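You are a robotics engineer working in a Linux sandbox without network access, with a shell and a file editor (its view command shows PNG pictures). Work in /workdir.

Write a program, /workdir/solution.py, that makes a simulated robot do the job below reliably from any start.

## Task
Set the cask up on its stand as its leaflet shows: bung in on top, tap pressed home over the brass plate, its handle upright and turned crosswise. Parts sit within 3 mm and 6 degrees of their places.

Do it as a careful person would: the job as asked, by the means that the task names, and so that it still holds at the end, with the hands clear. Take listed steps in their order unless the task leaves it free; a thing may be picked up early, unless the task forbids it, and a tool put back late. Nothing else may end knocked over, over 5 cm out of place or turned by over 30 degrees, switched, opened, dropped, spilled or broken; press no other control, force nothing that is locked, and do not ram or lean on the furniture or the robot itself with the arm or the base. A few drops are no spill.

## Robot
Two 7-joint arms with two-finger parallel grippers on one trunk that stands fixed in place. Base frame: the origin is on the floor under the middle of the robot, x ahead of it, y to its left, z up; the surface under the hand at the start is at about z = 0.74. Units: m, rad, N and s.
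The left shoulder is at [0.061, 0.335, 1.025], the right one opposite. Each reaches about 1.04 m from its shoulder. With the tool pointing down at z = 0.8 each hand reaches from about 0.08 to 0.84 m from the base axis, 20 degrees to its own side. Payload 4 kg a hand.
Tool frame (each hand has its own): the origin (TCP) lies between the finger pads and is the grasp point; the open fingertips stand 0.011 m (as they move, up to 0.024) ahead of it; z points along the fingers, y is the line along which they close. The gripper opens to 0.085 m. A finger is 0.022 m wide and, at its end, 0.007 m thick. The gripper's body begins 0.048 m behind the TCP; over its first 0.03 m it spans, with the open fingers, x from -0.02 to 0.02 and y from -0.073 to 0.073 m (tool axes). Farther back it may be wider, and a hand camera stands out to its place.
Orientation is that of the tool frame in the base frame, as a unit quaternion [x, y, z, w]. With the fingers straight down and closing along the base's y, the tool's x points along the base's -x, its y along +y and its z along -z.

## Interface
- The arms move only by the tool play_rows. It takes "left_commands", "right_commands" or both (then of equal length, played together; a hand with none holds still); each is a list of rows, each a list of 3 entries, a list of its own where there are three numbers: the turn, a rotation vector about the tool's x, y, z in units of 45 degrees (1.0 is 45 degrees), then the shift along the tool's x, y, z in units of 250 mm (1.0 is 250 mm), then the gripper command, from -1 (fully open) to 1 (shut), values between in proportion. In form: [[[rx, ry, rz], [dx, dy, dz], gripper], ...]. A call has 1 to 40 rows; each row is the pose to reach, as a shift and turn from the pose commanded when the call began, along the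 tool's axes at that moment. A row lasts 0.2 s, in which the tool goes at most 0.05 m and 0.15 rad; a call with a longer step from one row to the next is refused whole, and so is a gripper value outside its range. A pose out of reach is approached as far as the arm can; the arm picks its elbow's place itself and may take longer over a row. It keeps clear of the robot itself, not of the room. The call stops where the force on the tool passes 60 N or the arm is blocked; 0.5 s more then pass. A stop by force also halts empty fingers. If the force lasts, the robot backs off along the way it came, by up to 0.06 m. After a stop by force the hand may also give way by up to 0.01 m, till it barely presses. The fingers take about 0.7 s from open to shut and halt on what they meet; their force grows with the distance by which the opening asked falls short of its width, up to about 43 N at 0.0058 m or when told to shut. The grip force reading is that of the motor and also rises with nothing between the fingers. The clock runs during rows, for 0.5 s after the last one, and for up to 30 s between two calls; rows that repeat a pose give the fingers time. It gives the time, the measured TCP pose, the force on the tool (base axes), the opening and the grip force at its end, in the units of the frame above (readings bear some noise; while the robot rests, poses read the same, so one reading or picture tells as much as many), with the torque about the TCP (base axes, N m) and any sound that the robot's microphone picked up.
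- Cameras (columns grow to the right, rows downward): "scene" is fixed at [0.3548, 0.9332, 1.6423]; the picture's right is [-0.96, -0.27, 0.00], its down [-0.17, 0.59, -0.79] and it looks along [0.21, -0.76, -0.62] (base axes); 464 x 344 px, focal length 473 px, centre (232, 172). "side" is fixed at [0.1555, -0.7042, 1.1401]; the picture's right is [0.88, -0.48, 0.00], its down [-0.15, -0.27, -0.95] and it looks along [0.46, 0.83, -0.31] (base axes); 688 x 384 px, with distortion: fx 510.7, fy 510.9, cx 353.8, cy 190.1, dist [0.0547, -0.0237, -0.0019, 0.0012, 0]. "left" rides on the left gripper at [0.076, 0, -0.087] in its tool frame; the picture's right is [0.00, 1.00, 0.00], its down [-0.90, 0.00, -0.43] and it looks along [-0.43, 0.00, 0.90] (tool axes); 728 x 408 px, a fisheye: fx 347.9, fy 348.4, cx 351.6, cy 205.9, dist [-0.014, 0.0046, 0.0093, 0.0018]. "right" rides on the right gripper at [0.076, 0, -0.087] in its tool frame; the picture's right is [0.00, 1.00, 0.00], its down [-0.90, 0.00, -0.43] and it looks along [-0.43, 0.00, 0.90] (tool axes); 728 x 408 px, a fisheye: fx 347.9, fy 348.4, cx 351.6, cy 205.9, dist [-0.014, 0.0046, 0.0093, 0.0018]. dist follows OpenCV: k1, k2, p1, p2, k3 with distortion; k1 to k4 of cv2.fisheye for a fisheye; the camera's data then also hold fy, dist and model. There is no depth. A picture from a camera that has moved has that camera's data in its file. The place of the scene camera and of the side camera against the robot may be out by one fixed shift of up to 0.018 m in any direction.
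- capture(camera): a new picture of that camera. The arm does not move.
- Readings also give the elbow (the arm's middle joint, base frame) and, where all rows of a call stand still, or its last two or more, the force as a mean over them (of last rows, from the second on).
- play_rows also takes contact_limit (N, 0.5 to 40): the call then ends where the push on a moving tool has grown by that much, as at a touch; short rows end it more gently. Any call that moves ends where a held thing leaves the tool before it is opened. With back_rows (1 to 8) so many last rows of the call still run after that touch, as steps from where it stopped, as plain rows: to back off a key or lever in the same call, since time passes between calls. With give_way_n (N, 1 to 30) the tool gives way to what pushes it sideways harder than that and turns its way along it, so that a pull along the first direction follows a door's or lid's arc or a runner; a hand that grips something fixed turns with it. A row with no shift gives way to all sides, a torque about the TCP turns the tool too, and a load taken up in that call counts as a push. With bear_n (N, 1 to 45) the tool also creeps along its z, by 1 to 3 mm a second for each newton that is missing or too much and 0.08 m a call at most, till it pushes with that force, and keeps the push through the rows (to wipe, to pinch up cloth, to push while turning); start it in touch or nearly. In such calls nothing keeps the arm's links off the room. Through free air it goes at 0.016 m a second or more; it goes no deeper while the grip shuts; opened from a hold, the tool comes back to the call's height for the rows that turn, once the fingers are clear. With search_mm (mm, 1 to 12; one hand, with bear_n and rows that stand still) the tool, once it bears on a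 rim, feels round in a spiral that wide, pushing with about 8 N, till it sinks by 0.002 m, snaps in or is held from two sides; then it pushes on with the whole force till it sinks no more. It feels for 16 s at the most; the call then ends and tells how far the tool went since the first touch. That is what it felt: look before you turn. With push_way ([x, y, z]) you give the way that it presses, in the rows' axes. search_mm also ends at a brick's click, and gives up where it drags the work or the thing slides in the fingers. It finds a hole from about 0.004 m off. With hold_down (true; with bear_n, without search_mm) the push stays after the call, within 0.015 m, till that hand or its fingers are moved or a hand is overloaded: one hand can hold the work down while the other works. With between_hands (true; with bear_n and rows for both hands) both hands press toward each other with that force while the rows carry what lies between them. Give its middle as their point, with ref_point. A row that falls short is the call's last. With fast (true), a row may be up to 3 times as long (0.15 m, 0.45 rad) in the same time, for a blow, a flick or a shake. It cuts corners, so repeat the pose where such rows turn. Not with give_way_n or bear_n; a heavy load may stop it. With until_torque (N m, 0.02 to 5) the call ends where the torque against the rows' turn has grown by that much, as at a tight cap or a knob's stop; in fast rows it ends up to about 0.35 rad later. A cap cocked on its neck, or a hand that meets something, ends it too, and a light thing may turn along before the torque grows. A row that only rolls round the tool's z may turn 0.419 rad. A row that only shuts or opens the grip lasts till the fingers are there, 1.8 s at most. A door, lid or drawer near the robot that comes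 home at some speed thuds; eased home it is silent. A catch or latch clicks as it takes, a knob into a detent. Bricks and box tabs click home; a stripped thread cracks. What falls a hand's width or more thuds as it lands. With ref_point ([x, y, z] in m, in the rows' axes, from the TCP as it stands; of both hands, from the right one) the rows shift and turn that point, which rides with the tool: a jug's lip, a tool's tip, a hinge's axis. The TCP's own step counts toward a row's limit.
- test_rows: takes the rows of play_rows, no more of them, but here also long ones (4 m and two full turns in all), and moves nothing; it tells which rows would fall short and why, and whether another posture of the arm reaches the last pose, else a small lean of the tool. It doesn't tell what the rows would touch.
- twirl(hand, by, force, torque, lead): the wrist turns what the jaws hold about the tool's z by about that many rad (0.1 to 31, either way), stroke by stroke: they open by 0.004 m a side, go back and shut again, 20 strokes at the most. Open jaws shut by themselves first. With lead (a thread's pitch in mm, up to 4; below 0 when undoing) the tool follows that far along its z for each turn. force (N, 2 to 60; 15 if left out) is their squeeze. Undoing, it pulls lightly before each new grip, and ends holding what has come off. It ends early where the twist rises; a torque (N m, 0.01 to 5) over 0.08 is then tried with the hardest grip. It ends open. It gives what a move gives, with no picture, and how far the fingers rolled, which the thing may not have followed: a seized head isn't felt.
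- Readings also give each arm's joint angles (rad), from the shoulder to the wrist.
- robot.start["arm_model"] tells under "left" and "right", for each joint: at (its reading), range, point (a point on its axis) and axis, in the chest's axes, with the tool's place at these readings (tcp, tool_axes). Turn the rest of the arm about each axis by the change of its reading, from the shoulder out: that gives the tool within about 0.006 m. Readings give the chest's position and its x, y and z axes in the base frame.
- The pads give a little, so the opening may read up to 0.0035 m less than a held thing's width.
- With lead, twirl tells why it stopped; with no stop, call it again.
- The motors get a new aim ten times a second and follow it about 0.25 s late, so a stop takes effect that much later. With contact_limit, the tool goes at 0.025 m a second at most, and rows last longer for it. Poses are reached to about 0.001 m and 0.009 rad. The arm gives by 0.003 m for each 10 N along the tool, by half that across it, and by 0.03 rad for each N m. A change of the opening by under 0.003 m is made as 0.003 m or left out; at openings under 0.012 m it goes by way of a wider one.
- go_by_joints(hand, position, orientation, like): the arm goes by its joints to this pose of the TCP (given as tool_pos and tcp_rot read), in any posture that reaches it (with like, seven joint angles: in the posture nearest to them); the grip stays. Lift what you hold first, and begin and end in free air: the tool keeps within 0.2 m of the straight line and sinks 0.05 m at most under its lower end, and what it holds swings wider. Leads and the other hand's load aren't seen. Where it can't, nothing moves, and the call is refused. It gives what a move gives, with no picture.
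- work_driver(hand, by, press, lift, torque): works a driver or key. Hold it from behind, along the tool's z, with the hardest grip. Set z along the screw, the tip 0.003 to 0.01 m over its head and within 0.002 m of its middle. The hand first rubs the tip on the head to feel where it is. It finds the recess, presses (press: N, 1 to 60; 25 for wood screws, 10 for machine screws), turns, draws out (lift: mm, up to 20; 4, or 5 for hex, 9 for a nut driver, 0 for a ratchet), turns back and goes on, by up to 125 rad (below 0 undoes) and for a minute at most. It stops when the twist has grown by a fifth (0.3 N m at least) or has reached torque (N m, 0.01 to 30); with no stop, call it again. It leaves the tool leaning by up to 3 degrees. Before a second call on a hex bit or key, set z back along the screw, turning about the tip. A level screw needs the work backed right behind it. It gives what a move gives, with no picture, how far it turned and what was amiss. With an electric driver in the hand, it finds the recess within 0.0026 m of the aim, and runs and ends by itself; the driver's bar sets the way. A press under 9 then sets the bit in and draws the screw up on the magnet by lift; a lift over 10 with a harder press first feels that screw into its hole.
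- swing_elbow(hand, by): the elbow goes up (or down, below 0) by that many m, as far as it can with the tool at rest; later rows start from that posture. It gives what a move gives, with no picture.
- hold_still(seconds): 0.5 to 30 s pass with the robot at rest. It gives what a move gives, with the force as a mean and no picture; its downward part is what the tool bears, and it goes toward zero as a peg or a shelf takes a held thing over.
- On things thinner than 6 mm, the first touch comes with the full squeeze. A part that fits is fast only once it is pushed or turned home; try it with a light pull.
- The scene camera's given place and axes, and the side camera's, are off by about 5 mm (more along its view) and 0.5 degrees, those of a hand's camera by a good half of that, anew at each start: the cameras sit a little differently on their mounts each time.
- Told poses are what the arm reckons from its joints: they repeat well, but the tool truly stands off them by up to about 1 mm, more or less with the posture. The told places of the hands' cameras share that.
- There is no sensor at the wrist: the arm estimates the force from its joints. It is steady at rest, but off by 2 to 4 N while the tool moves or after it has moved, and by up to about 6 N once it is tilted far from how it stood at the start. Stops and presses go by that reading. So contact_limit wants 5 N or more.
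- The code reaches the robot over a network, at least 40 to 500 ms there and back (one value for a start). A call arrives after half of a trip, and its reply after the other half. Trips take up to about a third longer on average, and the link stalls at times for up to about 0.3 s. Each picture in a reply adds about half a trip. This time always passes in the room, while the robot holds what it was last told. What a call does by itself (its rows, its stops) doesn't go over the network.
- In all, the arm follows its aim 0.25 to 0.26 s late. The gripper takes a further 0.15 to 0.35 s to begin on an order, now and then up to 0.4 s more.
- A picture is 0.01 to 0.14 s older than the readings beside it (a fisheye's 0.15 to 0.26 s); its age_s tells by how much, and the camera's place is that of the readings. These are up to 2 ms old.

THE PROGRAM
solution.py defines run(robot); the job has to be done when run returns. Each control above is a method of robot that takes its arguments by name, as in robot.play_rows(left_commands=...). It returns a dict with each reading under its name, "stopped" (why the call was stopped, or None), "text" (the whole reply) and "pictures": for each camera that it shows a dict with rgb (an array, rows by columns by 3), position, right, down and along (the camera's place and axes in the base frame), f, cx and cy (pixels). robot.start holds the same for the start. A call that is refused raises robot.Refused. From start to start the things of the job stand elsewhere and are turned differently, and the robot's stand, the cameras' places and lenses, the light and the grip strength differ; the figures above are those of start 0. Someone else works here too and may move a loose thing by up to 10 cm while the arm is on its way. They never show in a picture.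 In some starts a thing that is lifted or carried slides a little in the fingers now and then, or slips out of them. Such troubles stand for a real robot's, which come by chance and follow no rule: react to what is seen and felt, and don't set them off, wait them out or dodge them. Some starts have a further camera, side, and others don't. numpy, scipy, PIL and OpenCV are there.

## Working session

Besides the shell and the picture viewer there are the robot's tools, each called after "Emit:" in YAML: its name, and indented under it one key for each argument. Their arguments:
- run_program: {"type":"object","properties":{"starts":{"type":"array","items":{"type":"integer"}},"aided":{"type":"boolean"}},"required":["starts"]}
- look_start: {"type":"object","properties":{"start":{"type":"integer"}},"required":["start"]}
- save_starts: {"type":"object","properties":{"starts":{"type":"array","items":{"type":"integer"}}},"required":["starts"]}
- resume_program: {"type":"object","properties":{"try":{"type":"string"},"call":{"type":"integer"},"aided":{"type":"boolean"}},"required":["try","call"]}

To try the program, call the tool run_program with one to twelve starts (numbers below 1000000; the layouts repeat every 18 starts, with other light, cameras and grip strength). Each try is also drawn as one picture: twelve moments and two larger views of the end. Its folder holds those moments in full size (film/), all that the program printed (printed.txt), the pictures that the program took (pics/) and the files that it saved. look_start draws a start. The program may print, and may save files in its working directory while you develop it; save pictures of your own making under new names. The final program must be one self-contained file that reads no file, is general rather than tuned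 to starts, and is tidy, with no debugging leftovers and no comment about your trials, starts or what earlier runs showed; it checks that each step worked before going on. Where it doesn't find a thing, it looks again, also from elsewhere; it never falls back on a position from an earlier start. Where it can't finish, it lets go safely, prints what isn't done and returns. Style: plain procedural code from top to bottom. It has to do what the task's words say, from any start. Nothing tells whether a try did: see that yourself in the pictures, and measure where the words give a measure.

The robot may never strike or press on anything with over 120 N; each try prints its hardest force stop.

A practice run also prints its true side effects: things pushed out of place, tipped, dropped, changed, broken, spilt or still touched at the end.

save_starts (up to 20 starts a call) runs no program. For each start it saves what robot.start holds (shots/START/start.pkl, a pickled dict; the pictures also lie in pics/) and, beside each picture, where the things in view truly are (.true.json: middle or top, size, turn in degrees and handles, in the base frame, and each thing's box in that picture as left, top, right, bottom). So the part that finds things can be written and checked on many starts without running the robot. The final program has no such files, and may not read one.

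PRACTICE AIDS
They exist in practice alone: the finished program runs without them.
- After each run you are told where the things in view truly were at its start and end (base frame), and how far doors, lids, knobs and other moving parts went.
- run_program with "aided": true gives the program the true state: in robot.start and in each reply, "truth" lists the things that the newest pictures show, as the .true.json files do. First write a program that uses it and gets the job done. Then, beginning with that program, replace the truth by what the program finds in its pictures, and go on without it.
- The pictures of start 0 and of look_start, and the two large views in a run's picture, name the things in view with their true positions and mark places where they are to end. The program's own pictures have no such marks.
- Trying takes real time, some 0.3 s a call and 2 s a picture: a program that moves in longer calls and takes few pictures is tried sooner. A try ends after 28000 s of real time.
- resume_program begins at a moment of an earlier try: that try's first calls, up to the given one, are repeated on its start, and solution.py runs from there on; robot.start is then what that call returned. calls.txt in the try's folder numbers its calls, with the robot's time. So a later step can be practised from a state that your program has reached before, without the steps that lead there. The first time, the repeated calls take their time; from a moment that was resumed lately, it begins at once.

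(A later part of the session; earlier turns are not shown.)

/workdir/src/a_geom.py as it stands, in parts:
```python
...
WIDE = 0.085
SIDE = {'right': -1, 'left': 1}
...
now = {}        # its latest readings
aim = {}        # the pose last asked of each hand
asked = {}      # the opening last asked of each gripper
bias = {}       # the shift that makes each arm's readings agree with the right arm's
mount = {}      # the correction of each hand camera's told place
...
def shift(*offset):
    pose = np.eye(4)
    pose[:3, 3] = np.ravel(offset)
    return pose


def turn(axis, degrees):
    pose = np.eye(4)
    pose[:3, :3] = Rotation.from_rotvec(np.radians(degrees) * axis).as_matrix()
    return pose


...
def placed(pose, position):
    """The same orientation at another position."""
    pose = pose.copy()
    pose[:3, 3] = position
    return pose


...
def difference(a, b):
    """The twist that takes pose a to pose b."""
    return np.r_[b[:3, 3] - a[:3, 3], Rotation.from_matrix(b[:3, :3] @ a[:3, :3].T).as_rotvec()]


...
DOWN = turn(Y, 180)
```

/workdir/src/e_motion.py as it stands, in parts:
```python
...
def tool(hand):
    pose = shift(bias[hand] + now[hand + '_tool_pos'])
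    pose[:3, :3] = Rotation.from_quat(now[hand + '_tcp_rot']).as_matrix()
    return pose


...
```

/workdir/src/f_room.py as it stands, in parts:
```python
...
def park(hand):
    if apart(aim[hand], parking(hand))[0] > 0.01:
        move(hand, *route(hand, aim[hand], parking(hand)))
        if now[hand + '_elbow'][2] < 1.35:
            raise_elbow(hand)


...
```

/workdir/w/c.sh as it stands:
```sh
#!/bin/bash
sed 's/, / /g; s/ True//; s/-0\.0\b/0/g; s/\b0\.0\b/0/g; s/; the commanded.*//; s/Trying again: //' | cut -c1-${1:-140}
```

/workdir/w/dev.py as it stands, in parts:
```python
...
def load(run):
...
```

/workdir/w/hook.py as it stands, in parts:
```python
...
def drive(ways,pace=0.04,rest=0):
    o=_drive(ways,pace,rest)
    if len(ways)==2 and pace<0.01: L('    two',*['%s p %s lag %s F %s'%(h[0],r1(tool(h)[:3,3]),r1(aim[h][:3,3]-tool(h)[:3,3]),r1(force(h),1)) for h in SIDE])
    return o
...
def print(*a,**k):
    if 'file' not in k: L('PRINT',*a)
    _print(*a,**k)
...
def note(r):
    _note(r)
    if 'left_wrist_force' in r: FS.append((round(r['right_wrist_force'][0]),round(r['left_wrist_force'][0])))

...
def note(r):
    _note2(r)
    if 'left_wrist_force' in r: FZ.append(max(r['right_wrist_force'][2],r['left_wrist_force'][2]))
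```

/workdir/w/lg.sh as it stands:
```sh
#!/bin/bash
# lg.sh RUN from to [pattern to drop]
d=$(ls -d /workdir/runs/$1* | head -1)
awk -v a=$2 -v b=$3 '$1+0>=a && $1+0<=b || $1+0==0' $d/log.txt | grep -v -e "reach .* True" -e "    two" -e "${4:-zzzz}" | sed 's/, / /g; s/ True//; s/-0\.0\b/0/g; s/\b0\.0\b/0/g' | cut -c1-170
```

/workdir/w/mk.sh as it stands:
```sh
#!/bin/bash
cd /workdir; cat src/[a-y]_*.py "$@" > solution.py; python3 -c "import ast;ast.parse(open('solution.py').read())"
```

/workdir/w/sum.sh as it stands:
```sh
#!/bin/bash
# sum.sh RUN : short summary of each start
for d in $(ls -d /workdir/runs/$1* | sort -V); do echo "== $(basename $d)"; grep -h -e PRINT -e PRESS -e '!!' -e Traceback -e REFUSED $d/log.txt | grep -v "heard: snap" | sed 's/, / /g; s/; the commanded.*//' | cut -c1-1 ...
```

```bash
cd /workdir; sed -n '140,215p' runs/029_start5/log.txt | grep -v "would fall" | w/c.sh 200
```

```text
365   reach right
365 plan handle 2s right open 52 hold [19.8 0 25.4] pick yaw -177 [2.5 -44.9] goal yaw -2 [2.3 -45.1]
365   reach right
371   refit handle v[49] 0.96 d [-0.4 0.9 0.1] [0.2 0 0.1] err [0.9 -0.2 0.3] tilt 90
374   refit handle v[49 50] 0.91 d [0.2 0 -0.3] [0.1 -0.1 0] err [1.1 -0.3 0.1] tilt 90
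379   reach right
379     !! 298 ['heard: thud' 'stopped in row 6 (right hand): the held thing left the tool
381 PRINT the right arm was stopped: stopped in row 6 (right hand): the held thing left the tool
385   reach right
389   reach right
394   reach right
398   refit handle v[51 52 53] False 0.11 d [0 0 0] [0 0 0] err [29.0 3.0 155.3] tilt 180
398   search handle: 0.89 (3 views 5s)
398 plan handle 0s none
398 plan handle 0s none
398 plan handle 4s none
398   reach right
398 plan handle 9s right open 29 hold [0 -12.7 -2.2] pick yaw -24 [-18.3 -41.1] goal yaw -180 [0 -45.0]
398   reach right
415   refit handle v[54] 0.95 d [-0.6 0.3 0.2] [-0.5 0.1 -1.4] err [0.3 0.4 0.3] tilt 180
417   refit handle v[54 55] 0.95 d [-0.2 0.2 0] [0.2 -0.2 -0.1] err [0.1 0.6 0.3] tilt 180
424   reach right
430   grip v[56] 0.94 0s w 12.7 d [0 0.1 -0.2] [0 0 0] err [-0.8 0 0.6] tilt 90
437   advance right gone 5.4 of 12.0 lag [-0.1 0.6 -3.4] F [-3.0 2.8 7.9] moved [-0.4 -0.6 -5.4]
441 PRINT the right hand did not reach its pose
442 plan handle 1s none
442   reach right
442 plan handle 2s right open 29 hold [0 -13.8 24.2] pick yaw -180 [0 29.6] goal yaw -90 [60.0 0]
442   reach right
446 PRINT the right hand did not reach its pose
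448 plan handle 1s none
448   reach right
448 plan handle 0s right open 29 hold [0 -14.1 24.7] pick yaw -179 [-0.2 44.6] goal yaw -120 [39.0 -22.5]
451 PRINT the right hand did not reach its pose
452 plan handle 1s none
452   reach right
452 plan handle 1s right open 29 hold [0 -14.1 24.7] pick yaw -179 [-0.2 44.6] goal yaw -60 [39.0 22.5]
454 PRINT the right hand did not reach its pose
454 plan handle 1s none
454   reach right
454 plan handle 1s right open 29 hold [0 -13.8 24.2] pick yaw -180 [0 29.6] goal yaw -30 [30.0 52.0]
454   reach right
457   refit handle v[57] 0.93 d [1.5 0.5 0] [-0.2 0 -0.3] err [1.2 0.1 0.3] tilt 90
460   refit handle v[57 58] 0.96 d [-0.2 -0.1 -0.3] [0 0.2 -0.2] err [1.0 0 0] tilt 90
467   reach right
473   grip v[59] 0.55 0s w 12.7 d [0 0.6 0.1] [0.1 10.4 0.1] err [0 0.2 0.9] tilt 1
478   advance right gone 4.0 of 12.0 lag [-0.6 -0.7 -4.1] F [-1.3 0.5 8.2] moved [-0.6 0.1 -4.0]
484   refit handle v[60] False 0.23 d [0 0 0] [0 0 0] err [3.5 -26.0 20.4] tilt 90
484 PRINT the handle is not where it was
486   reach left
487 PRINT the right hand did not reach its pose
```

```bash
cd /workdir; grep -n -e "MISFIT cask" -e "PRINT" runs/029_start9/log.txt | w/c.sh 120 | head -40; grep -n -e "MISFIT cask" -e "PRINT" runs/029_start10/log.txt | w/c.sh 120 | head -24
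```

```text
59:182 MISFIT cask 226.1 mm 0.5 deg [-29.8 219.8 -43.8]
60:182 MISFIT cask 226.1 mm 0.5 deg [-29.8 219.8 -43.8]
83:227 MISFIT cask 4.6 mm 0.7 deg [-0.4 0.1 4.5]
92:237 MISFIT cask 0.4 mm 8.4 deg [0.3 0 -0.1]
93:237 PRINT the cask does not sit right
94:241 MISFIT cask 0.4 mm 8.4 deg [0.3 0 -0.1]
95:241 MISFIT cask 0.4 mm 8.4 deg [0.3 0 -0.1]
120:274 MISFIT cask 3.8 mm 0.7 deg [0.4 -0.9 3.6]
128:284 MISFIT cask 1.0 mm 2.7 deg [0.7 -0.7 -0.1]
129:284 PRINT the cask does not sit right
130:287 MISFIT cask 1.0 mm 2.7 deg [0.7 -0.7 -0.1]
131:287 MISFIT cask 1.0 mm 2.7 deg [0.7 -0.7 -0.1]
156:322 MISFIT cask 3.2 mm 0.8 deg [0.3 0.9 3.1]
164:332 MISFIT cask 1.0 mm 7.9 deg [0.9 0.2 0.1]
165:332 PRINT the cask does not sit right
166:335 MISFIT cask 1.0 mm 7.9 deg [0.9 0.2 0.1]
167:335 MISFIT cask 1.0 mm 7.9 deg [0.9 0.2 0.1]
192:369 MISFIT cask 4.4 mm 0.7 deg [0 0.2 4.4]
200:378 MISFIT cask 0.5 mm 3.0 deg [0.4 -0.3 0.2]
201:378 PRINT the cask does not sit right
202:382 MISFIT cask 0.5 mm 3.0 deg [0.4 -0.3 0.2]
203:382 MISFIT cask 0.5 mm 3.0 deg [0.4 -0.3 0.2]
228:416 MISFIT cask 3.9 mm 2.6 deg [0.6 0.7 3.8]
236:426 MISFIT cask 1.2 mm 10.8 deg [1.2 0 -0.1]
237:426 PRINT the cask does not sit right
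238:429 MISFIT cask 1.2 mm 10.8 deg [1.2 0 -0.1]
239:429 MISFIT cask 1.2 mm 10.8 deg [1.2 0 -0.1]
263:462 MISFIT cask 3.6 mm 0.8 deg [-0.1 0.2 3.6]
272:472 MISFIT cask 1.1 mm 1.9 deg [-0.8 -0.8 -0.1]
273:472 PRINT the cask does not sit right
274:476 MISFIT cask 1.1 mm 1.9 deg [-0.8 -0.8 -0.1]
275:476 MISFIT cask 1.1 mm 1.9 deg [-0.8 -0.8 -0.1]
300:510 MISFIT cask 4.1 mm 1.2 deg [-0.5 0.8 4.0]
308:519 MISFIT cask 0.5 mm 8.4 deg [0.3 0.4 0.1]
309:519 PRINT the cask does not sit right
310:522 MISFIT cask 0.5 mm 8.4 deg [0.3 0.4 0.1]
311:522 MISFIT cask 0.5 mm 8.4 deg [0.3 0.4 0.1]
336:556 MISFIT cask 4.1 mm 1.3 deg [1.2 -0.6 3.9]
344:565 MISFIT cask 0.9 mm 3.4 deg [0.4 -0.8 0.3]
345:565 PRINT the cask does not sit right
59:171 MISFIT cask 226.1 mm 0.5 deg [-28.6 220.0 -43.8]
60:171 MISFIT cask 226.1 mm 0.5 deg [-28.6 220.0 -43.8]
83:214 MISFIT cask 3.8 mm 0.8 deg [-0.3 0 3.8]
92:224 MISFIT cask 0.3 mm 2.6 deg [-0.2 0.2 0.2]
93:224 PRINT the cask does not sit right
94:227 MISFIT cask 0.3 mm 2.6 deg [-0.2 0.2 0.2]
95:227 MISFIT cask 0.3 mm 2.6 deg [-0.2 0.2 0.2]
119:260 MISFIT cask 3.4 mm 0.6 deg [-0.6 -0.9 3.2]
127:269 MISFIT cask 1.1 mm 12.8 deg [-1.1 -0.2 -0.1]
128:269 PRINT the cask does not sit right
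129:272 MISFIT cask 1.1 mm 12.8 deg [-1.1 -0.2 -0.1]
130:272 MISFIT cask 1.1 mm 12.8 deg [-1.1 -0.2 -0.1]
153:305 MISFIT cask 4.3 mm 1.2 deg [0.4 0.3 4.3]
162:315 MISFIT cask 0.7 mm 9.5 deg [0.6 -0.3 0.1]
163:315 PRINT the cask does not sit right
164:318 MISFIT cask 0.7 mm 9.5 deg [0.6 -0.3 0.1]
165:318 MISFIT cask 0.7 mm 9.5 deg [0.6 -0.3 0.1]
188:351 MISFIT cask 4.4 mm 1.3 deg [0.4 0 4.3]
196:360 MISFIT cask 0.6 mm 6.6 deg [-0.6 0 -0.1]
197:360 PRINT the cask does not sit right
198:363 MISFIT cask 0.6 mm 6.6 deg [-0.6 0 -0.1]
199:363 MISFIT cask 0.6 mm 6.6 deg [-0.6 0 -0.1]
222:394 MISFIT cask 3.7 mm 1.1 deg [-0.1 -0.2 3.7]
230:403 MISFIT cask 0.6 mm 2.6 deg [-0.3 -0.6 0.2]
```

```bash
cd /workdir; sed -n '74,92p;118,128p;156,164p' runs/029_start9/log.txt | w/c.sh 210; sed -n '119,127p' runs/029_start10/log.txt | w/c.sh 210
```

```text
216   refit plinth v[31 32] 0.86 d [0.2 0.9 -0.1] [0 0 0] err [0.6 -0.6 0.1] tilt 0
219     two r p [488.5 -120.6 861.7] lag [-0.4 9.7 1.6] F [-0.4 -16.9 2.3] l p [490.1 18.9 835.2] lag [-2.2 -10.3 3.6] F [-0.9 17.9 -1.9]
220     two r p [488.9 -120.3 861.6] lag [-0.4 9.7 2.0] F [-0.8 -17.6 2.5] l p [490.3 18.7 833.4] lag [-2.2 -10.0 4.4] F [-0.5 18.9 -2.0]
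222   refit cask v[33 34] 0.68 d [-0.2 0.4 -0.4] [-0.6 -0.1 0] err [0 -0.9 0.9] tilt 91
222   refit plinth v[33 34] 0.73 d [-0.1 -0.3 -0.1] [0 0 0] err [0.4 -0.9 0.1] tilt 0
224     two r p [489.5 -121.2 858.7] lag [-1.0 9.9 1.6] F [-1.3 -18.3 0.9] l p [490.8 18.2 831.6] lag [-2.6 -10.0 4.2] F [1.6 17.6 -4.0]
225     two r p [488.8 -121.0 858.4] lag [-0.8 9.8 1.7] F [-0.7 -17.9 1.0] l p [489.9 18.7 832.2] lag [-2.2 -10.2 4.3] F [1.0 17.2 -4.0]
227   refit cask v[35 36] 0.68 d [-0.2 0.3 0.5] [0.3 -0.2 0.1] err [-0.1 -1.2 0.7] tilt 91
227   refit plinth v[35 36] 0.68 d [0.2 0.2 0] [0 0 0.1] err [0.7 -0.7 0] tilt 0
227 MISFIT cask 4.6 mm 0.7 deg [-0.4 0.1 4.5]
228     two r p [488.6 -120.4 856.4] lag [-0.6 9.2 1.7] F [-0.4 -17.7 0.7] l p [489.8 19.0 830.5] lag [-2.1 -10.5 4.0] F [0.4 17.4 -3.9]
229     two r p [488.9 -121.0 854.3] lag [-0.9 9.8 1.8] F [-1.3 -18.9 1.5] l p [489.9 18.2 829.1] lag [-2.2 -9.7 3.4] F [-1.1 16.2 -2.7]
230     two r p [489.1 -121.1 854.0] lag [-1.1 9.9 0.1] F [-0.6 -19.7 3.2] l p [489.8 18.3 828.6] lag [-2.1 -9.8 1.9] F [-1.4 15.7 0.3]
231     two r p [489.2 -121.4 852.8] lag [-1.2 10.2 -0.7] F [-1.2 -20.0 5.4] l p [490.2 17.9 827.5] lag [-2.5 -9.4 1.0] F [-1.8 16.1 2.3]
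232     two r p [489.2 -121.1 852.1] lag [0 -0.8 0.7] F [-1.0 -2.5 0.4] l p [490.1 18.1 827.7] lag [0.1 0.3 -0.2] F [-1.6 1.7 3.2]
234     two r p [489.1 -132.3 851.8] lag [0 0.2 0.3] F [-1.2 -0.5 -1.0] l p [490.0 29.0 828.2] lag [0.2 0.1 -0.5] F [0.4 -1.7 3.1]
237   refit cask v[37 38] 0.93 d [1.0 -1.1 -0.2] [-8.9 0.7 -0.5] err [0.8 -1.3 0] tilt 90
237   refit plinth v[37 38] 0.82 d [0.2 -0.9 -0.1] [0 0 -0.2] err [0.8 -1.6 0] tilt 0
237 MISFIT cask 0.4 mm 8.4 deg [0.3 0 -0.1]
274   refit cask v[49 50] 0.79 d [0.3 -0.7 -0.4] [0.3 0 0.3] err [0.6 -1.4 0.5] tilt 90
274   refit plinth v[49 50] 0.68 d [-0.1 0.2 0] [0 0 0] err [0.6 -0.7 -0.2] tilt 0
274 MISFIT cask 3.8 mm 0.7 deg [0.4 -0.9 3.6]
276     two r p [489.1 -121.1 835.3] lag [-0.6 9.5 4.0] F [-1.7 -16.5 -3.6] l p [490.0 20.4 850.2] lag [-3.4 -10.7 1.5] F [0.3 17.5 3.5]
276     two r p [489.3 -121.3 834.0] lag [-0.8 9.7 3.3] F [-1.4 -17.1 -2.1] l p [490.0 20.2 848.4] lag [-3.4 -10.5 1.3] F [1.3 17.7 3.7]
277     two r p [489.3 -121.5 833.6] lag [-0.8 9.9 1.7] F [-1.7 -17.8 2.5] l p [490.0 20.0 848.4] lag [-3.4 -10.3 -0.7] F [0.3 18.2 6.4]
279     two r p [488.7 -121.7 832.4] lag [0.6 -0.3 1.2] F [0.7 0.2 0.9] l p [489.9 20.7 849.1] lag [0.1 -0.2 -0.7] F [0.6 2.3 1.2]
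280     two r p [488.2 -132.4 831.0] lag [0.4 -0.3 1.4] F [0.8 0 -1.7] l p [490.2 31.8 849.7] lag [-0.2 -0.1 -0.6] F [-0.2 0.7 4.5]
284   refit cask v[51 52] 0.95 d [0.2 0 -0.2] [2.2 -0.2 -0.2] err [-0.1 -1.4 -0.3] tilt 90
284   refit plinth v[51 52] 0.87 d [-0.1 -0.2 -0.1] [0 0 -0.1] err [0.5 -0.9 -0.3] tilt 0
284 MISFIT cask 1.0 mm 2.7 deg [0.7 -0.7 -0.1]
322 MISFIT cask 3.2 mm 0.8 deg [0.3 0.9 3.1]
323     two r p [489.7 -120.8 855.6] lag [-0.9 9.6 2.4] F [-1.3 -18.3 1.5] l p [489.9 19.0 829.5] lag [-2.4 -10.8 3.3] F [1.0 18.5 -3.8]
324     two r p [489.4 -121.0 854.4] lag [-0.6 9.8 1.6] F [-0.1 -19.3 2.4] l p [490.0 18.6 828.9] lag [-2.5 -10.4 1.9] F [0.4 17.8 0]
325     two r p [490.1 -121.5 854.0] lag [-1.3 10.3 0] F [-1.9 -20.1 5.6] l p [489.9 18.2 828.1] lag [-2.4 -10.0 0.7] F [-0.6 18.3 1.2]
326     two r p [490.4 -121.8 853.3] lag [-0.3 -0.2 0.7] F [-0.6 -1.8 0.6] l p [489.5 19.3 829.0] lag [0.4 -0.6 -0.9] F [-1.1 2.4 1.3]
328     two r p [489.9 -132.9 852.4] lag [0.5 0.1 0.9] F [1.8 0 0.3] l p [489.5 31.4 828.9] lag [0 -1.1 0.1] F [0.7 -0.1 3.2]
332   refit cask v[65 66] 0.90 d [0.6 -0.8 0.1] [-7.4 0.2 -0.4] err [0.2 -2.0 0] tilt 90
332   refit plinth v[65 66] 0.85 d [0 -0.2 0] [0 0 0] err [0.6 -1.4 -0.2] tilt 0
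332 MISFIT cask 1.0 mm 7.9 deg [0.9 0.2 0.1]
260 MISFIT cask 3.4 mm 0.6 deg [-0.6 -0.9 3.2]
261     two r p [587.0 78.5 856.1] lag [-4.8 13.1 2.0] F [-0.2 -18.0 2.7] l p [586.9 219.1 830.5] lag [-1.9 -14.1 3.4] F [-1.8 19.5 -5.0]
262     two r p [586.8 78.8 855.6] lag [-4.6 12.8 0.5] F [0.2 -18.3 4.5] l p [587.0 219.2 828.8] lag [-2.0 -14.2 3.1] F [-1.5 21.4 -2.8]
263     two r p [586.8 79.0 855.7] lag [-4.6 12.6 -1.6] F [-0.9 -17.8 7.2] l p [587.2 219.4 827.9] lag [-2.2 -14.4 2.0] F [-1.8 21.6 -1.5]
264     two r p [586.1 79.0 855.5] lag [0.7 -0.5 0.2] F [0.3 -0.8 1.1] l p [586.9 219.6 827.4] lag [0.3 0.3 0.5] F [-0.9 3.3 0.2]
265     two r p [585.4 67.8 855.7] lag [0.7 0.2 -0.2] F [-0.3 0.2 1.4] l p [586.6 230.2 827.2] lag [0.3 0.4 0.2] F [-0.3 1.5 -0.1]
269   refit cask v[51 52] 0.96 d [-0.2 0.6 -0.2] [-12.2 0.2 0] err [0.1 0.5 0] tilt 90
269   refit plinth v[51 52] 0.95 d [0.3 -0.1 0] [0 0 0.1] err [-0.4 0.3 0.1] tilt 0
269 MISFIT cask 1.1 mm 12.8 deg [-1.1 -0.2 -0.1]
```

```bash
cd /workdir; grep -n "refit cask" runs/029_start9/log.txt | sed -n '1,28p' | w/c.sh 130; cat w/show.py
```

```text
19:56   refit cask v[8 9 10] 0.96 d [0 0 0] [0.1 0 0] err [0.5 -1.6 0.5] tilt 90
61:188   refit cask v[25 26] 0.96 d [-0.2 -0.1 -0.4] [0.3 -0.1 0.1] err [0.3 -1.6 0.1] tilt 90
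62:193   refit cask v[27 28] 0.78 d [-0.1 0.3 0.5] [0 0 0.3] err [0.2 -1.4 0.6] tilt 90
70:205   refit cask v[29 30] 0.64 d [-0.2 -0.4 1.0] [10.5 0 -0.2] err [0 -0.7 0.4] tilt 90
73:216   refit cask v[31 32] 0.66 d [-0.2 -1.0 -0.3] [0.3 -0.5 0.4] err [-0.1 -1.2 1.0] tilt 91
77:222   refit cask v[33 34] 0.68 d [-0.2 0.4 -0.4] [-0.6 -0.1 0] err [0 -0.9 0.9] tilt 91
81:227   refit cask v[35 36] 0.68 d [-0.2 0.3 0.5] [0.3 -0.2 0.1] err [-0.1 -1.2 0.7] tilt 91
90:237   refit cask v[37 38] 0.93 d [1.0 -1.1 -0.2] [-8.9 0.7 -0.5] err [0.8 -1.3 0] tilt 90
96:244   refit cask v[39 40] 0.93 d [-0.2 -0.3 -0.2] [-0.2 0 -0.1] err [0.7 -1.6 -0.2] tilt 90
99:249   refit cask v[41 42] 0.78 d [0.1 0.6 0.7] [0 0.1 0.3] err [0.7 -1.0 0.4] tilt 90
107:259   refit cask v[43 44] 0.72 d [0 0 0.2] [1.3 0.1 -0.1] err [-0.2 -1.0 0.3] tilt 90
110:265   refit cask v[45 46] 0.80 d [-0.2 -1.0 0.6] [-1.6 0 -0.1] err [0.3 -1.3 0.6] tilt 90
114:269   refit cask v[47 48] 0.77 d [0 0.4 -0.2] [-1.0 0.1 -0.1] err [0.2 -1.1 0.8] tilt 90
118:274   refit cask v[49 50] 0.79 d [0.3 -0.7 -0.4] [0.3 0 0.3] err [0.6 -1.4 0.5] tilt 90
126:284   refit cask v[51 52] 0.95 d [0.2 0 -0.2] [2.2 -0.2 -0.2] err [-0.1 -1.4 -0.3] tilt 90
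132:291   refit cask v[53 54] 0.95 d [-0.1 0 0.1] [0.2 0 -0.1] err [-0.2 -1.4 -0.3] tilt 90
135:296   refit cask v[55 56] 0.82 d [0.1 0.2 0.6] [0 0 0.1] err [-0.1 -1.2 0.3] tilt 90
143:306   refit cask v[57 58] 0.70 d [0 -0.5 0] [9.9 0.1 0.3] err [-0.1 -1.7 0.8] tilt 90
146:312   refit cask v[59 60] 0.67 d [0.2 -0.1 -0.2] [-0.5 -0.1 0.1] err [0.4 -0.8 0.6] tilt 90
150:317   refit cask v[61 62] 0.65 d [-0.4 -0.1 1.1] [-0.1 -0.3 -0.3] err [0 -0.6 0.9] tilt 90
154:322   refit cask v[63 64] 0.74 d [-0.1 0 -0.9] [-0.7 0.1 0.3] err [0.6 -1.2 1.0] tilt 90
162:332   refit cask v[65 66] 0.90 d [0.6 -0.8 0.1] [-7.4 0.2 -0.4] err [0.2 -2.0 0] tilt 90
168:339   refit cask v[67 68] 0.90 d [0 -0.4 -0.2] [-0.2 0.1 0.1] err [0.2 -2.4 -0.2] tilt 90
171:344   refit cask v[69 70] 0.84 d [0 0.6 0.7] [0 0 0.1] err [0.1 -1.8 0.5] tilt 90
179:354   refit cask v[71 72] 0.77 d [-0.8 -0.6 -0.1] [-1.5 0 0.2] err [0.3 -1.4 0.8] tilt 90
182:360   refit cask v[73 74] 0.74 d [0.1 -0.4 0.7] [-0.7 0.1 -0.1] err [0.3 -1.7 0.6] tilt 90
186:364   refit cask v[75 76] 0.77 d [0.3 -0.2 -0.6] [0.9 0 0.1] err [0.4 -1.9 1.2] tilt 90
190:369   refit cask v[77 78] 0.73 d [0.3 0.2 0.3] [0.2 0.2 0.1] err [0.4 -1.4 1.1] tilt 90
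"""show.py RUN n1 n2 ... [scale]: views with the outlines as believed at the next view"""
exec(open('/workdir/w/dev.py').read())
V=Lazy(sys.argv[1]); ims=[]; ns=[int(a) for a in sys.argv[2:] if '.' not in a]; sc=[float(a) for a in sys.argv[2:] if '.' in a]
for n in ns:
    state(V[n]); ims.append(draw(V[n],[k for k in world if k not in('board','leaflet')],s=1))
mont(ims,2 if len(ims)>1 else 1,'/workdir/w/m1.png',sc[0] if sc else 1.0,ns)
```

```bash
cd /workdir; python3 w/show.py 029_start9 27 28 29 30 35 36
```

```text
(no output)
```

View /workdir/w/m1.png

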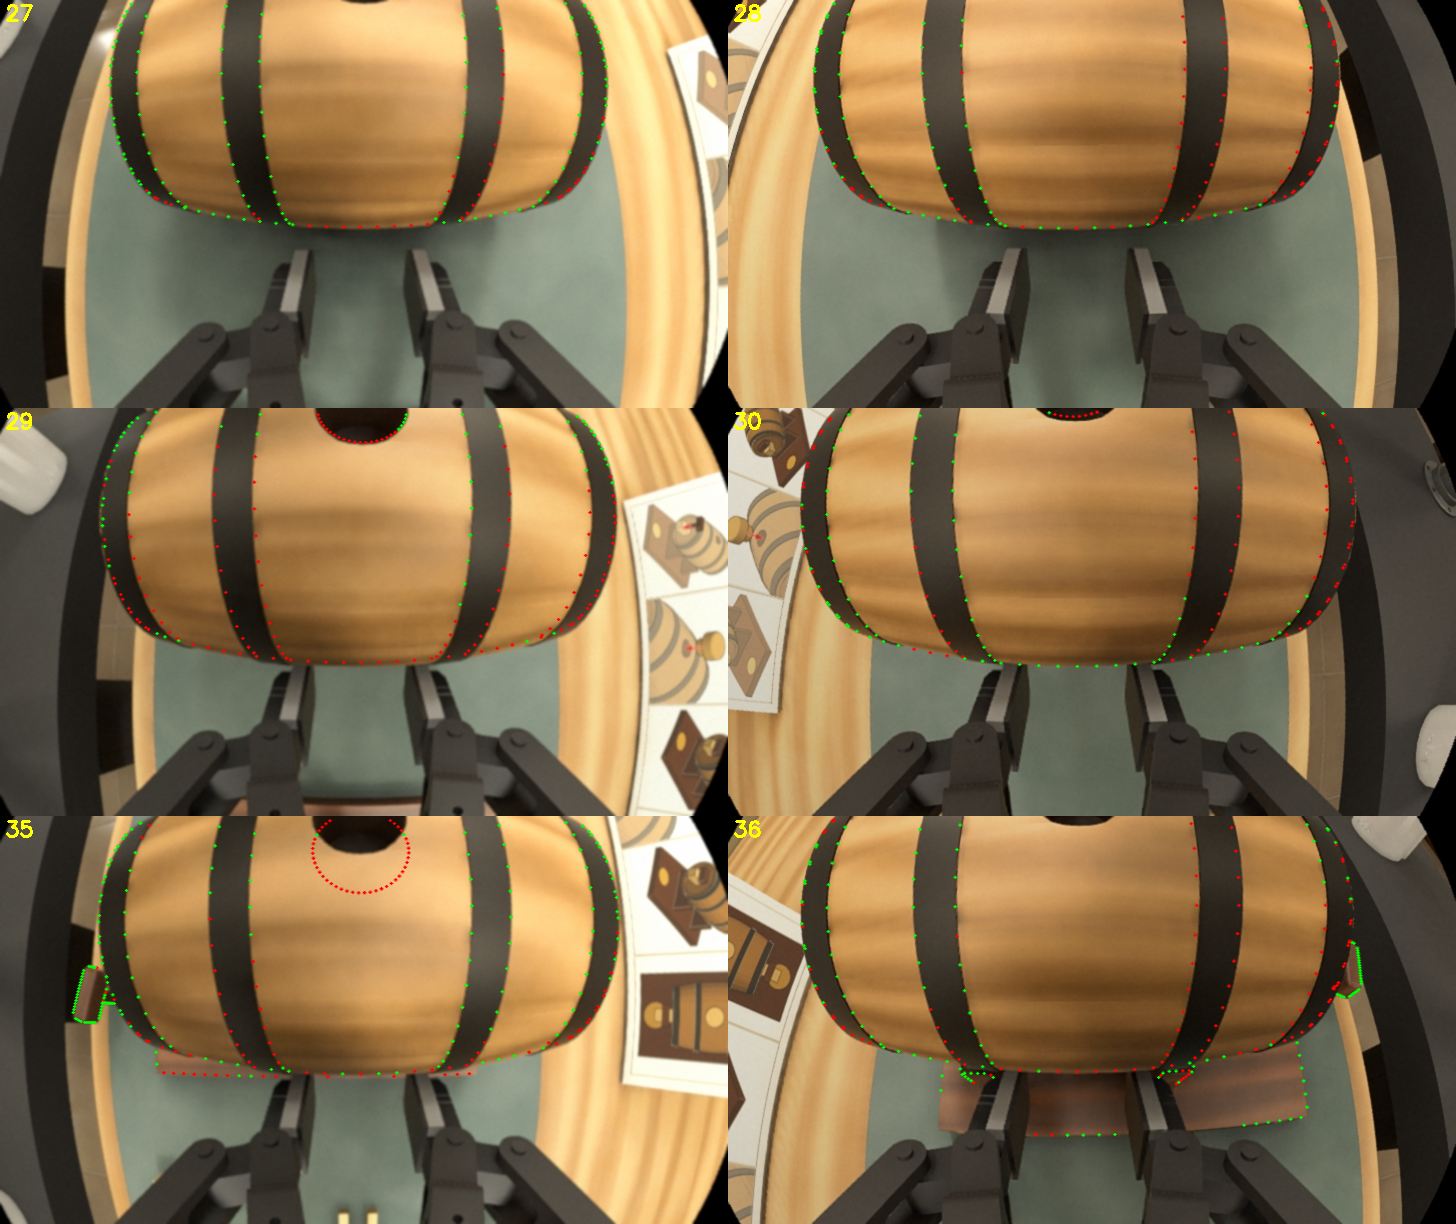

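```bash
cd /workdir; w/lg.sh 029_start4 295 345 | w/c.sh 200; python3 - <<'EOF'
import pickle,glob,numpy as np
for n in (0,5,12,14):
    s=pickle.load(open('/workdir/shots/%d/start.pkl'%n,'rb')); m=s['arm_model']['right']; P=np.array(m['point']); print(s['chest position'],np.round(P[1],3),np.round([np.linalg.norm(P[3]-P[1]),np.linalg.norm(P[5]-P[3]),np.linalg.norm(np.array(m['tcp'])-P[5])],3))
print(m['range'])
EOF
```

```text
307   refit cask v[42 43] 0.85 d [0.3 0.2 -0.4] [2.1 -0.2 -0.1] err [-0.1 0 -0.2] tilt 90
307   refit plinth v[42 43] 0.70 d [0.4 -0.8 -0.1] [0 0 0.2] err [-0.8 -1.5 0] tilt 0
307 MISFIT cask 1.4 mm 2.2 deg [0.1 1.3 -0.3]
307 plan tap 1s right open 38 hold [-22.0 0 18.7] pick yaw 0 [-0.3 -0.1] goal yaw -0 [0 -0.1]
318   refit tap v[44] 0.96 d [0.2 -0.3 0.1] [0.1 -0.3 -0.1] err [0 -0.5 -0.1] tilt 90
321   refit tap v[44 45] 0.96 d [0.2 0.1 -0.4] [0.1 -0.1 0] err [0.2 -0.5 -0.5] tilt 90
328     !! 230 ['stopped in row 4 (right hand): the force on the tool passed its limit at 60 N (the readings are from after the stop)
329 PRINT the right arm was stopped: stopped in row 4 (right hand): the force on the tool passed its limit at 60 N (the readings are from after the stop); t
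329     !! 231 ['stopped in row 1 (right hand): the held thing left the tool
[0.0001, 0.0, 1.0247] [ 0.057 -0.335  0.   ] [0.421 0.314 0.31 ]
[-0.0001, 0.0001, 1.0247] [ 0.059 -0.335  0.   ] [0.421 0.314 0.31 ]
[0.0, -0.0001, 1.0249] [ 0.06  -0.335  0.   ] [0.421 0.314 0.31 ]
[0.0, 0.0, 1.0248] [ 0.06  -0.335  0.   ] [0.421 0.314 0.31 ]
[[-3.05433, 3.05433], [-2.19911, 2.19911], [-3.05433, 3.05433], [0.03491, 2.53073], [-3.05433, 3.05433], [-2.04204, 2.04204], [-3.05433, 3.05433]]
```

```bash
cd /workdir; sed -n '228,233p' runs/029_start4/calls.txt | cut -c1-400; w/lg.sh 029_start4 329 400 | w/c.sh 200 | head -30;  python3 w/show.py 029_start4 44 45 46 47 0.7
```

```text
228 325.6 s play_rows
229 328.0 s play_rows
230 329.4 s play_rows
231 330.6 s play_rows
232 332.3 s play_rows
233 334.1 s play_rows
329 PRINT the right arm was stopped: stopped in row 4 (right hand): the force on the tool passed its limit at 60 N (the readings are from after the stop); t
329     !! 231 ['stopped in row 1 (right hand): the held thing left the tool
348   refit tap v[46 47 48] False 0.46 d [0 0 0] [0 0 0] err [0.1 3.9 16.9] tilt 90
348   search tap: 0.97 (3 views 6s)
348 plan tap 3s right open 38 hold [-22.0 0 18.7] pick yaw -1 [-0.1 0] goal yaw -0 [0 -0.1]
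363   refit tap v[49] 0.97 d [0.1 0 0.1] [0 -0.2 0.2] err [-0.4 -0.2 -0.1] tilt 90
366   refit tap v[49 50] 0.95 d [0 0.1 0.1] [0.1 0 0.1] err [-0.4 -0.1 0.1] tilt 90
379   refit cask v[51] 0.94 d [0.2 -0.6 0.9] [0 0 -0.1] err [0 -0.6 0.7] tilt 90
379   grip v[51] 0.52 0s w 22.1 d [-0.3 -0.7 2.3] [0 3.8 -0.1] err [0.4 0 -0.3] tilt 87
389   refit cask v[51 52] 0.95 d [-0.1 0 0.2] [0 0 0] err [-0.1 -0.7 0.8] tilt 90
390   refit cask v[53] 0.95 d [0 0.5 -0.9] [0 0 0] err [-0.1 -0.1 -0.1] tilt 90
390   grip v[52 53] 0.91 0s w 22.1 d [0.6 -0.3 -0.6] [0.1 -0.7 -0.2] err [-0.2 -0.6 0.6] tilt 90
399   advance left gone 4.3 of 5.0 lag [-0.3 0 0.1] F [2.8 -0.4 -2.7] moved [-4.3 0.1 -0.4]
```

View /workdir/w/m1.png

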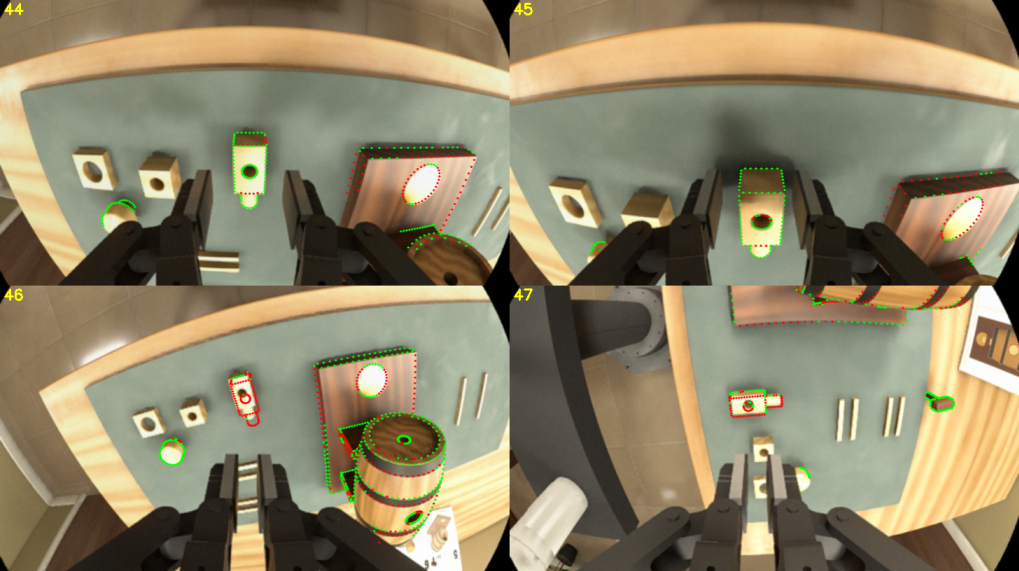

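```bash
cd /workdir; cat > w/e11.py <<'EOF'
def run(r):
    global robot
    robot=r; note(r.start)
    for hand in SIDE:
        bias[hand], mount[hand], asked[hand] = np.zeros(3), np.eye(4), WIDE
        aim[hand] = tool(hand)
    ex=lambda: [l for l in now['text'].split('\n') if not l.startswith(('left_','right_','chest','clock')) and l.strip()]
    for hand in SIDE:
        P=shift(0.45, 0.05 + 0.38 * SIDE[hand], 1.06) @ turn(Z, 70 * SIDE[hand]) @ DOWN
        note(r.go_by_joints(hand=hand,position=P[:3,3].tolist(),orientation=Rotation.from_matrix(P[:3,:3]).as_quat().tolist(),like=[-0.4,0.3,-0.65,1.6,0.15,1.35,2.0])); aim[hand]=P
        print(hand,now[hand+'_joint angles'],now[hand+'_elbow'],ex())
    h='right'
    drive({h:[shift(0,0,0.01)@aim[h]]}); print(np.round(difference(aim[h],tool(h)),4))
    T=shift(0,0,0.1)@placed(turn(Y,50)@aim[h],aim[h][:3,3])
    drive({h:[T]}); print(now['stopped'],ex(),np.round(difference(T,tool(h)),3),now[h+'_joint angles']); A=tool(h)
    drive({h:[shift(0,0,-0.03)@T]}); print(now['stopped'],ex(),np.round(difference(T,tool(h)),3),np.round(difference(A,tool(h)),3))
    aim[h]=tool(h); park(h)
    T=shift(0.45,-0.3,0)@aim[h]
    drive({h:[T]}); print(now['stopped'],ex(),np.round(difference(T,tool(h)),3)); A=tool(h)
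    drive({h:[shift(-0.03,0,0)@T]}); print(now['stopped'],ex(),np.round(difference(A,tool(h)),3))
EOF
w/mk.sh w/e11.py
```

```text
(no output)
```

Emit:
run_program:
  starts: [0]
  aided: true

```text
start 0: the program ran to its end; ended at 15 s after 8 calls; force stops 0; side effects: none; picture: runs/031_start0/film.png
truly, at the start (base frame, m): cask cradle middle [0.589, -0.2, 0.781], turned -90.0 degrees; cask cradle middle [0.664, -0.2, 0.781], turned -90.0 degrees; small oak cask middle [0.559, 0.22, 0.803], turned -90.0 degrees; tap handle middle [0.421, 0.03, 0.775], turned -105.0 degrees; wooden bung middle [0.603, -0.286, 0.765], turned 48.0 degrees; wooden cask tap middle [0.47, -0.16, 0.761], turned -90.0 degrees; cask plinth middle [0.559, 0.0, 0.759], turned -90.0 degrees; cask work board middle [0.559, 0.0, 0.756], turned -90.0 degrees
truly, at the end (base frame, m): cask cradle middle [0.589, -0.2, 0.781], turned -90.0 degrees; cask cradle middle [0.664, -0.2, 0.781], turned -90.0 degrees; small oak cask middle [0.559, 0.22, 0.803], turned -90.0 degrees; tap handle middle [0.421, 0.03, 0.775], turned -105.0 degrees; wooden bung middle [0.603, -0.286, 0.765], turned 48.0 degrees; wooden cask tap middle [0.47, -0.16, 0.761], turned -90.0 degrees; chocolate carton middle [0.484, 0.745, 0.75], turned -90.0 degrees
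right [-0.435, 0.241, -0.555, 1.574, 0.131, 1.361, 1.789] [0.1459, -0.3771, 1.4341] []
left [-0.632, 0.265, -0.49, 1.539, 0.12, 1.367, 2.053] [0.143, 0.3979, 1.4322] []
[ 0.      0.0002 -0.0001  0.0005 -0.0028  0.0036]
None ['right hand out of reach, approached as far as the arm can: row 4 (row 4: joint 6 at its end (1 is at the shoulder); short by 0.006 m and 0.052 rad)', "right joints allow a turn about the tool's z of: [5.061, -1.222]"] [ 0.    -0.    -0.049  0.    -0.432 -0.001] [-0.129, 0.532, -0.251, 1.014, 0.087, 2.049, 1.826]
None ["right joints allow a turn about the tool's z of: [5.411, -1.571]"] [ 0.012  0.    -0.076 -0.    -0.43  -0.001] [ 0.012  0.001 -0.027 -0.     0.003  0.   ]
None ['right hand out of reach, approached as far as the arm can: row 9 (row 9: joint 4, 6 at its end (1 is at the shoulder); short by 0.01 m and 0.0 rad)', "right joints allow a turn about the tool's z of: [5.236, -0.873]"] [-0.169  0.112 -0.001  0.002 -0.001  0.002]
None ["right joints allow a turn about the tool's z of: [5.411, -0.873]"] [-0.03  -0.001  0.     0.001  0.002  0.   ]
```

```bash
cd /workdir; for s in 11 13; do echo == $s; grep -n -B3 -A2 "left hand): the held" runs/029_start$s/log.txt | w/c.sh 170 | head -24; done; w/sum.sh 029_start11 | w/c.sh 150;  w/sum.sh 029_start13 | w/c.sh 150 | head -12
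```

```text
== 11
145-339     two r p [316.8 -4.8 849.6] lag [0 0 0] F [-1.4 2.1 1.8] l p [524.1 12.3 856.6] lag [0 0 0] F [2.1 -0.6 0.6]
146-340     two r p [317.2 -4.7 849.9] lag [-0.4 -0.1 -0.3] F [-1.6 2.4 1.7] l p [524.1 12.5 856.3] lag [0 -0.2 0.3] F [1.9 -1.1 0.4]
147-340 PRESS snap False forces [(-29 33) (-29 35) (-31 36) (-1 2) (-2 2)] cap ([247 30] [46 47])
148:340     !! 282 ['stopped in row 2 (left hand): the held thing left the tool
149:341 PRINT the right arm was stopped: stopped in row 2 (left hand): the held thing left the tool
150-346   reach right
151-351   reach right
--
164-382     two r p [319.7 -2.2 853.0] lag [18.6 0.1 0.2] F [-27.4 0.8 8.6] l p [525.7 6.8 860.6] lag [-25.0 -6.4 -7.7] F [34.1 3.0 4.0]
165-382     !! 313 ['heard: snap'] None
166-384     two r p [319.4 -1.4 854.1] lag [20.6 -0.5 -0.9] F [-30.7 1.4 14.3] l p [524.3 6.5 861.9] lag [-25.9 -6.7 -9.4] F [35.6 2.3 5.5]
167:384     !! 314 ['stopped in row 10 (left hand): the held thing left the tool
168-386     two r p [319.4 -1.6 854.3] lag [0 0 0] F [-0.8 1.5 0.3] l p [524.8 7.2 861.8] lag [0 0 0] F [0.5 -0.4 -1.0]
169-386 PRESS snap forces [(-23 28) (-25 31) (-27 34) (-31 36) (-1 0)] cap ([864 39] [42 46])
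== 13
178-451     two r p [470.4 47.9 853.7] lag [24.4 -4.3 1.1] F [-37.1 -4.6 7.0] l p [676.8 59.3 859.9] lag [-22.5 -11.7 -6.7] F [38.4 -0.6 4.4]
179-454     two r p [470.1 48.0 853.8] lag [0.3 -0.1 -0.1] F [-3.4 0.1 1.1] l p [677.0 60.2 860.1] lag [-0.2 -0.9 -0.2] F [2.4 -1.7 -1.0]
180-454 PRESS snap forces [(-31 34) (-34 38) (-35 39) (-37 38) (-3 2)] cap ([68 57] [44 38])
181:455     !! 362 ['stopped in row 2 (left hand): the held thing left the tool
182:456 PRINT the left arm was stopped: stopped in row 2 (left hand): the held thing left the tool
183-460   reach right
184-468   elbow left [0.1389 0.604 1.3341] -> [0.0939 0.3962 1.439] q [-1.0 0.188 -0.85 1.674 0.148 1.347 2.047]
== 029_start11
293 PRINT the right hand did not reach its pose
337     !! 280 ['stopped in row 4 (right hand): the arm was blocked
340 PRESS snap False forces [(-29 33) (-29 35) (-31 36) (-1 2) (-2 2)] cap ([247 30] [46 47])
340     !! 282 ['stopped in row 2 (left hand): the held thing left the tool
341 PRINT the right arm was stopped: stopped in row 2 (left hand): the held thing left the tool
384     !! 314 ['stopped in row 10 (left hand): the held thing left the tool
386 PRESS snap forces [(-23 28) (-25 31) (-27 34) (-31 36) (-1 0)] cap ([864 39] [42 46])
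560 PRINT The cask is set up.
560 PRINT 560 s robot 553 s real done 6 setbacks ['tap' 'tap']
556 SEATED bung B [407 1] y-90 | cask[32 1 848] y-90 t90 tap[-46 0 848] y-90 t90 hand[-55 -1 852] y-90 t10 bung[32 2 902] y117 t1
== 029_start13
323     !! 260 ['stopped in row 4 (left hand): the arm was blocked (hand on something outside)
326 PRESS snap False forces [(-27 28) (-26 28) (-28 28) (-2 2) (-2 2)] cap ([82 61] [349 29])
334 PRINT the tap has not snapped home
411 PRINT the tap is not well in its hole
454 PRESS snap forces [(-31 34) (-34 38) (-35 39) (-37 38) (-3 2)] cap ([68 57] [44 38])
455     !! 362 ['stopped in row 2 (left hand): the held thing left the tool
456 PRINT the left arm was stopped: stopped in row 2 (left hand): the held thing left the tool
492 PRESS snap forces [(-10 12) (-1 2)] cap ([67 57] [42 39])
520 PRINT the cask is not where it was
632 PRINT the cask is nowhere to be seen
747 PRINT the cask is nowhere to be seen
```

```bash
cd /workdir; grep "PRESS snap" runs/02[6-9]*/log.txt | sed 's/runs.//; s/.log.txt//; s/PRESS snap//' | w/c.sh 150
```

```text
026_start0:374  forces [(-26 25) (-29 28) (-30 28) (-30 29) (-4 -1)] cap ([65 61] [163 30])
026_start1:373  forces [(-14 17) (-16 20) (-19 23) (-20 26) (1 5)] cap ([191 405] [42 45])
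026_start2:408  forces [(-29 34) (-34 36) (-35 37) (-34 39) (-2 2)] cap ([747 132] [40 45])
026_start3:417  forces [(-27 29) (-30 31) (-32 33) (-33 33) (1 0)] cap ([149 73] [38 44])
026_start7:467  forces [(-23 27) (-25 30) (-28 30) (-29 32) (0 1)] cap ([136 98] [37 45])
026_start8:313  forces [(-29 30) (-31 32) (-33 34) (-35 36) (-3 1)] cap ([424 231] [40 44])
027_start8:312  forces [(-28 30) (-30 33) (-33 35) (-33 37) (-3 3)] cap ([388 317] [40 44])
028_start7:464  forces [(-22 25) (-26 28) (-28 31) (-29 31) (-1 0)] cap ([144 98] [37 45])
029_start11:340  False forces [(-29 33) (-29 35) (-31 36) (-1 2) (-2 2)] cap ([247 30] [46 47])
029_start11:386  forces [(-23 28) (-25 31) (-27 34) (-31 36) (-1 0)] cap ([864 39] [42 46])
029_start12:423  forces [(-20 22) (-22 24) (-26 27) (-28 30) (1 0)] cap ([433 211] [40 44])
029_start13:326  False forces [(-27 28) (-26 28) (-28 28) (-2 2) (-2 2)] cap ([82 61] [349 29])
029_start13:454  forces [(-31 34) (-34 38) (-35 39) (-37 38) (-3 2)] cap ([68 57] [44 38])
029_start13:492  forces [(-10 12) (-1 2)] cap ([67 57] [42 39])
029_start15:397  forces [(-16 18) (-19 20) (-22 24) (-25 26) (-4 4)] cap ([97 324] [131 30])
029_start16:437  forces [(-13 12) (-15 14) (-17 18) (-19 18) (-2 1)] cap ([115 64] [141 30])
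029_start4:464  forces [(-10 15) (-13 17) (-15 19) (-18 22) (-1 4)] cap ([65 63] [238 29])
029_start5:338  forces [(-20 25) (-23 29) (-26 32) (-28 33) (-1 0)] cap ([8206 1995] [40 45])
029_start6:526  False forces [(-31 28) (-32 29) (-33 29) (-4 2) (-5 2)] cap ([61 73] [246 29])
029_start6:655  False forces [(-28 30) (-29 30) (-30 30) (-6 4) (-5 3)] cap ([74 54] [271 29])
029_start6:993  False forces [(-32 34) (-32 34) (-33 35) (-3 3) (-4 3)] cap ([63 56] [71 32])
029_start6:1125  False forces [(-27 28) (-28 28) (-30 28) (-5 3) (-5 3)] cap ([66 56] [263 29])
029_start6:1316  False forces [(-31 30) (-32 30) (-34 30) (-4 3) (-5 3)] cap ([66 60] [256 29])
029_start6:1407  forces [(-35 34) (-35 34) (-38 36) (-38 36) (-6 4)] cap ([71 58] [62 33])
```

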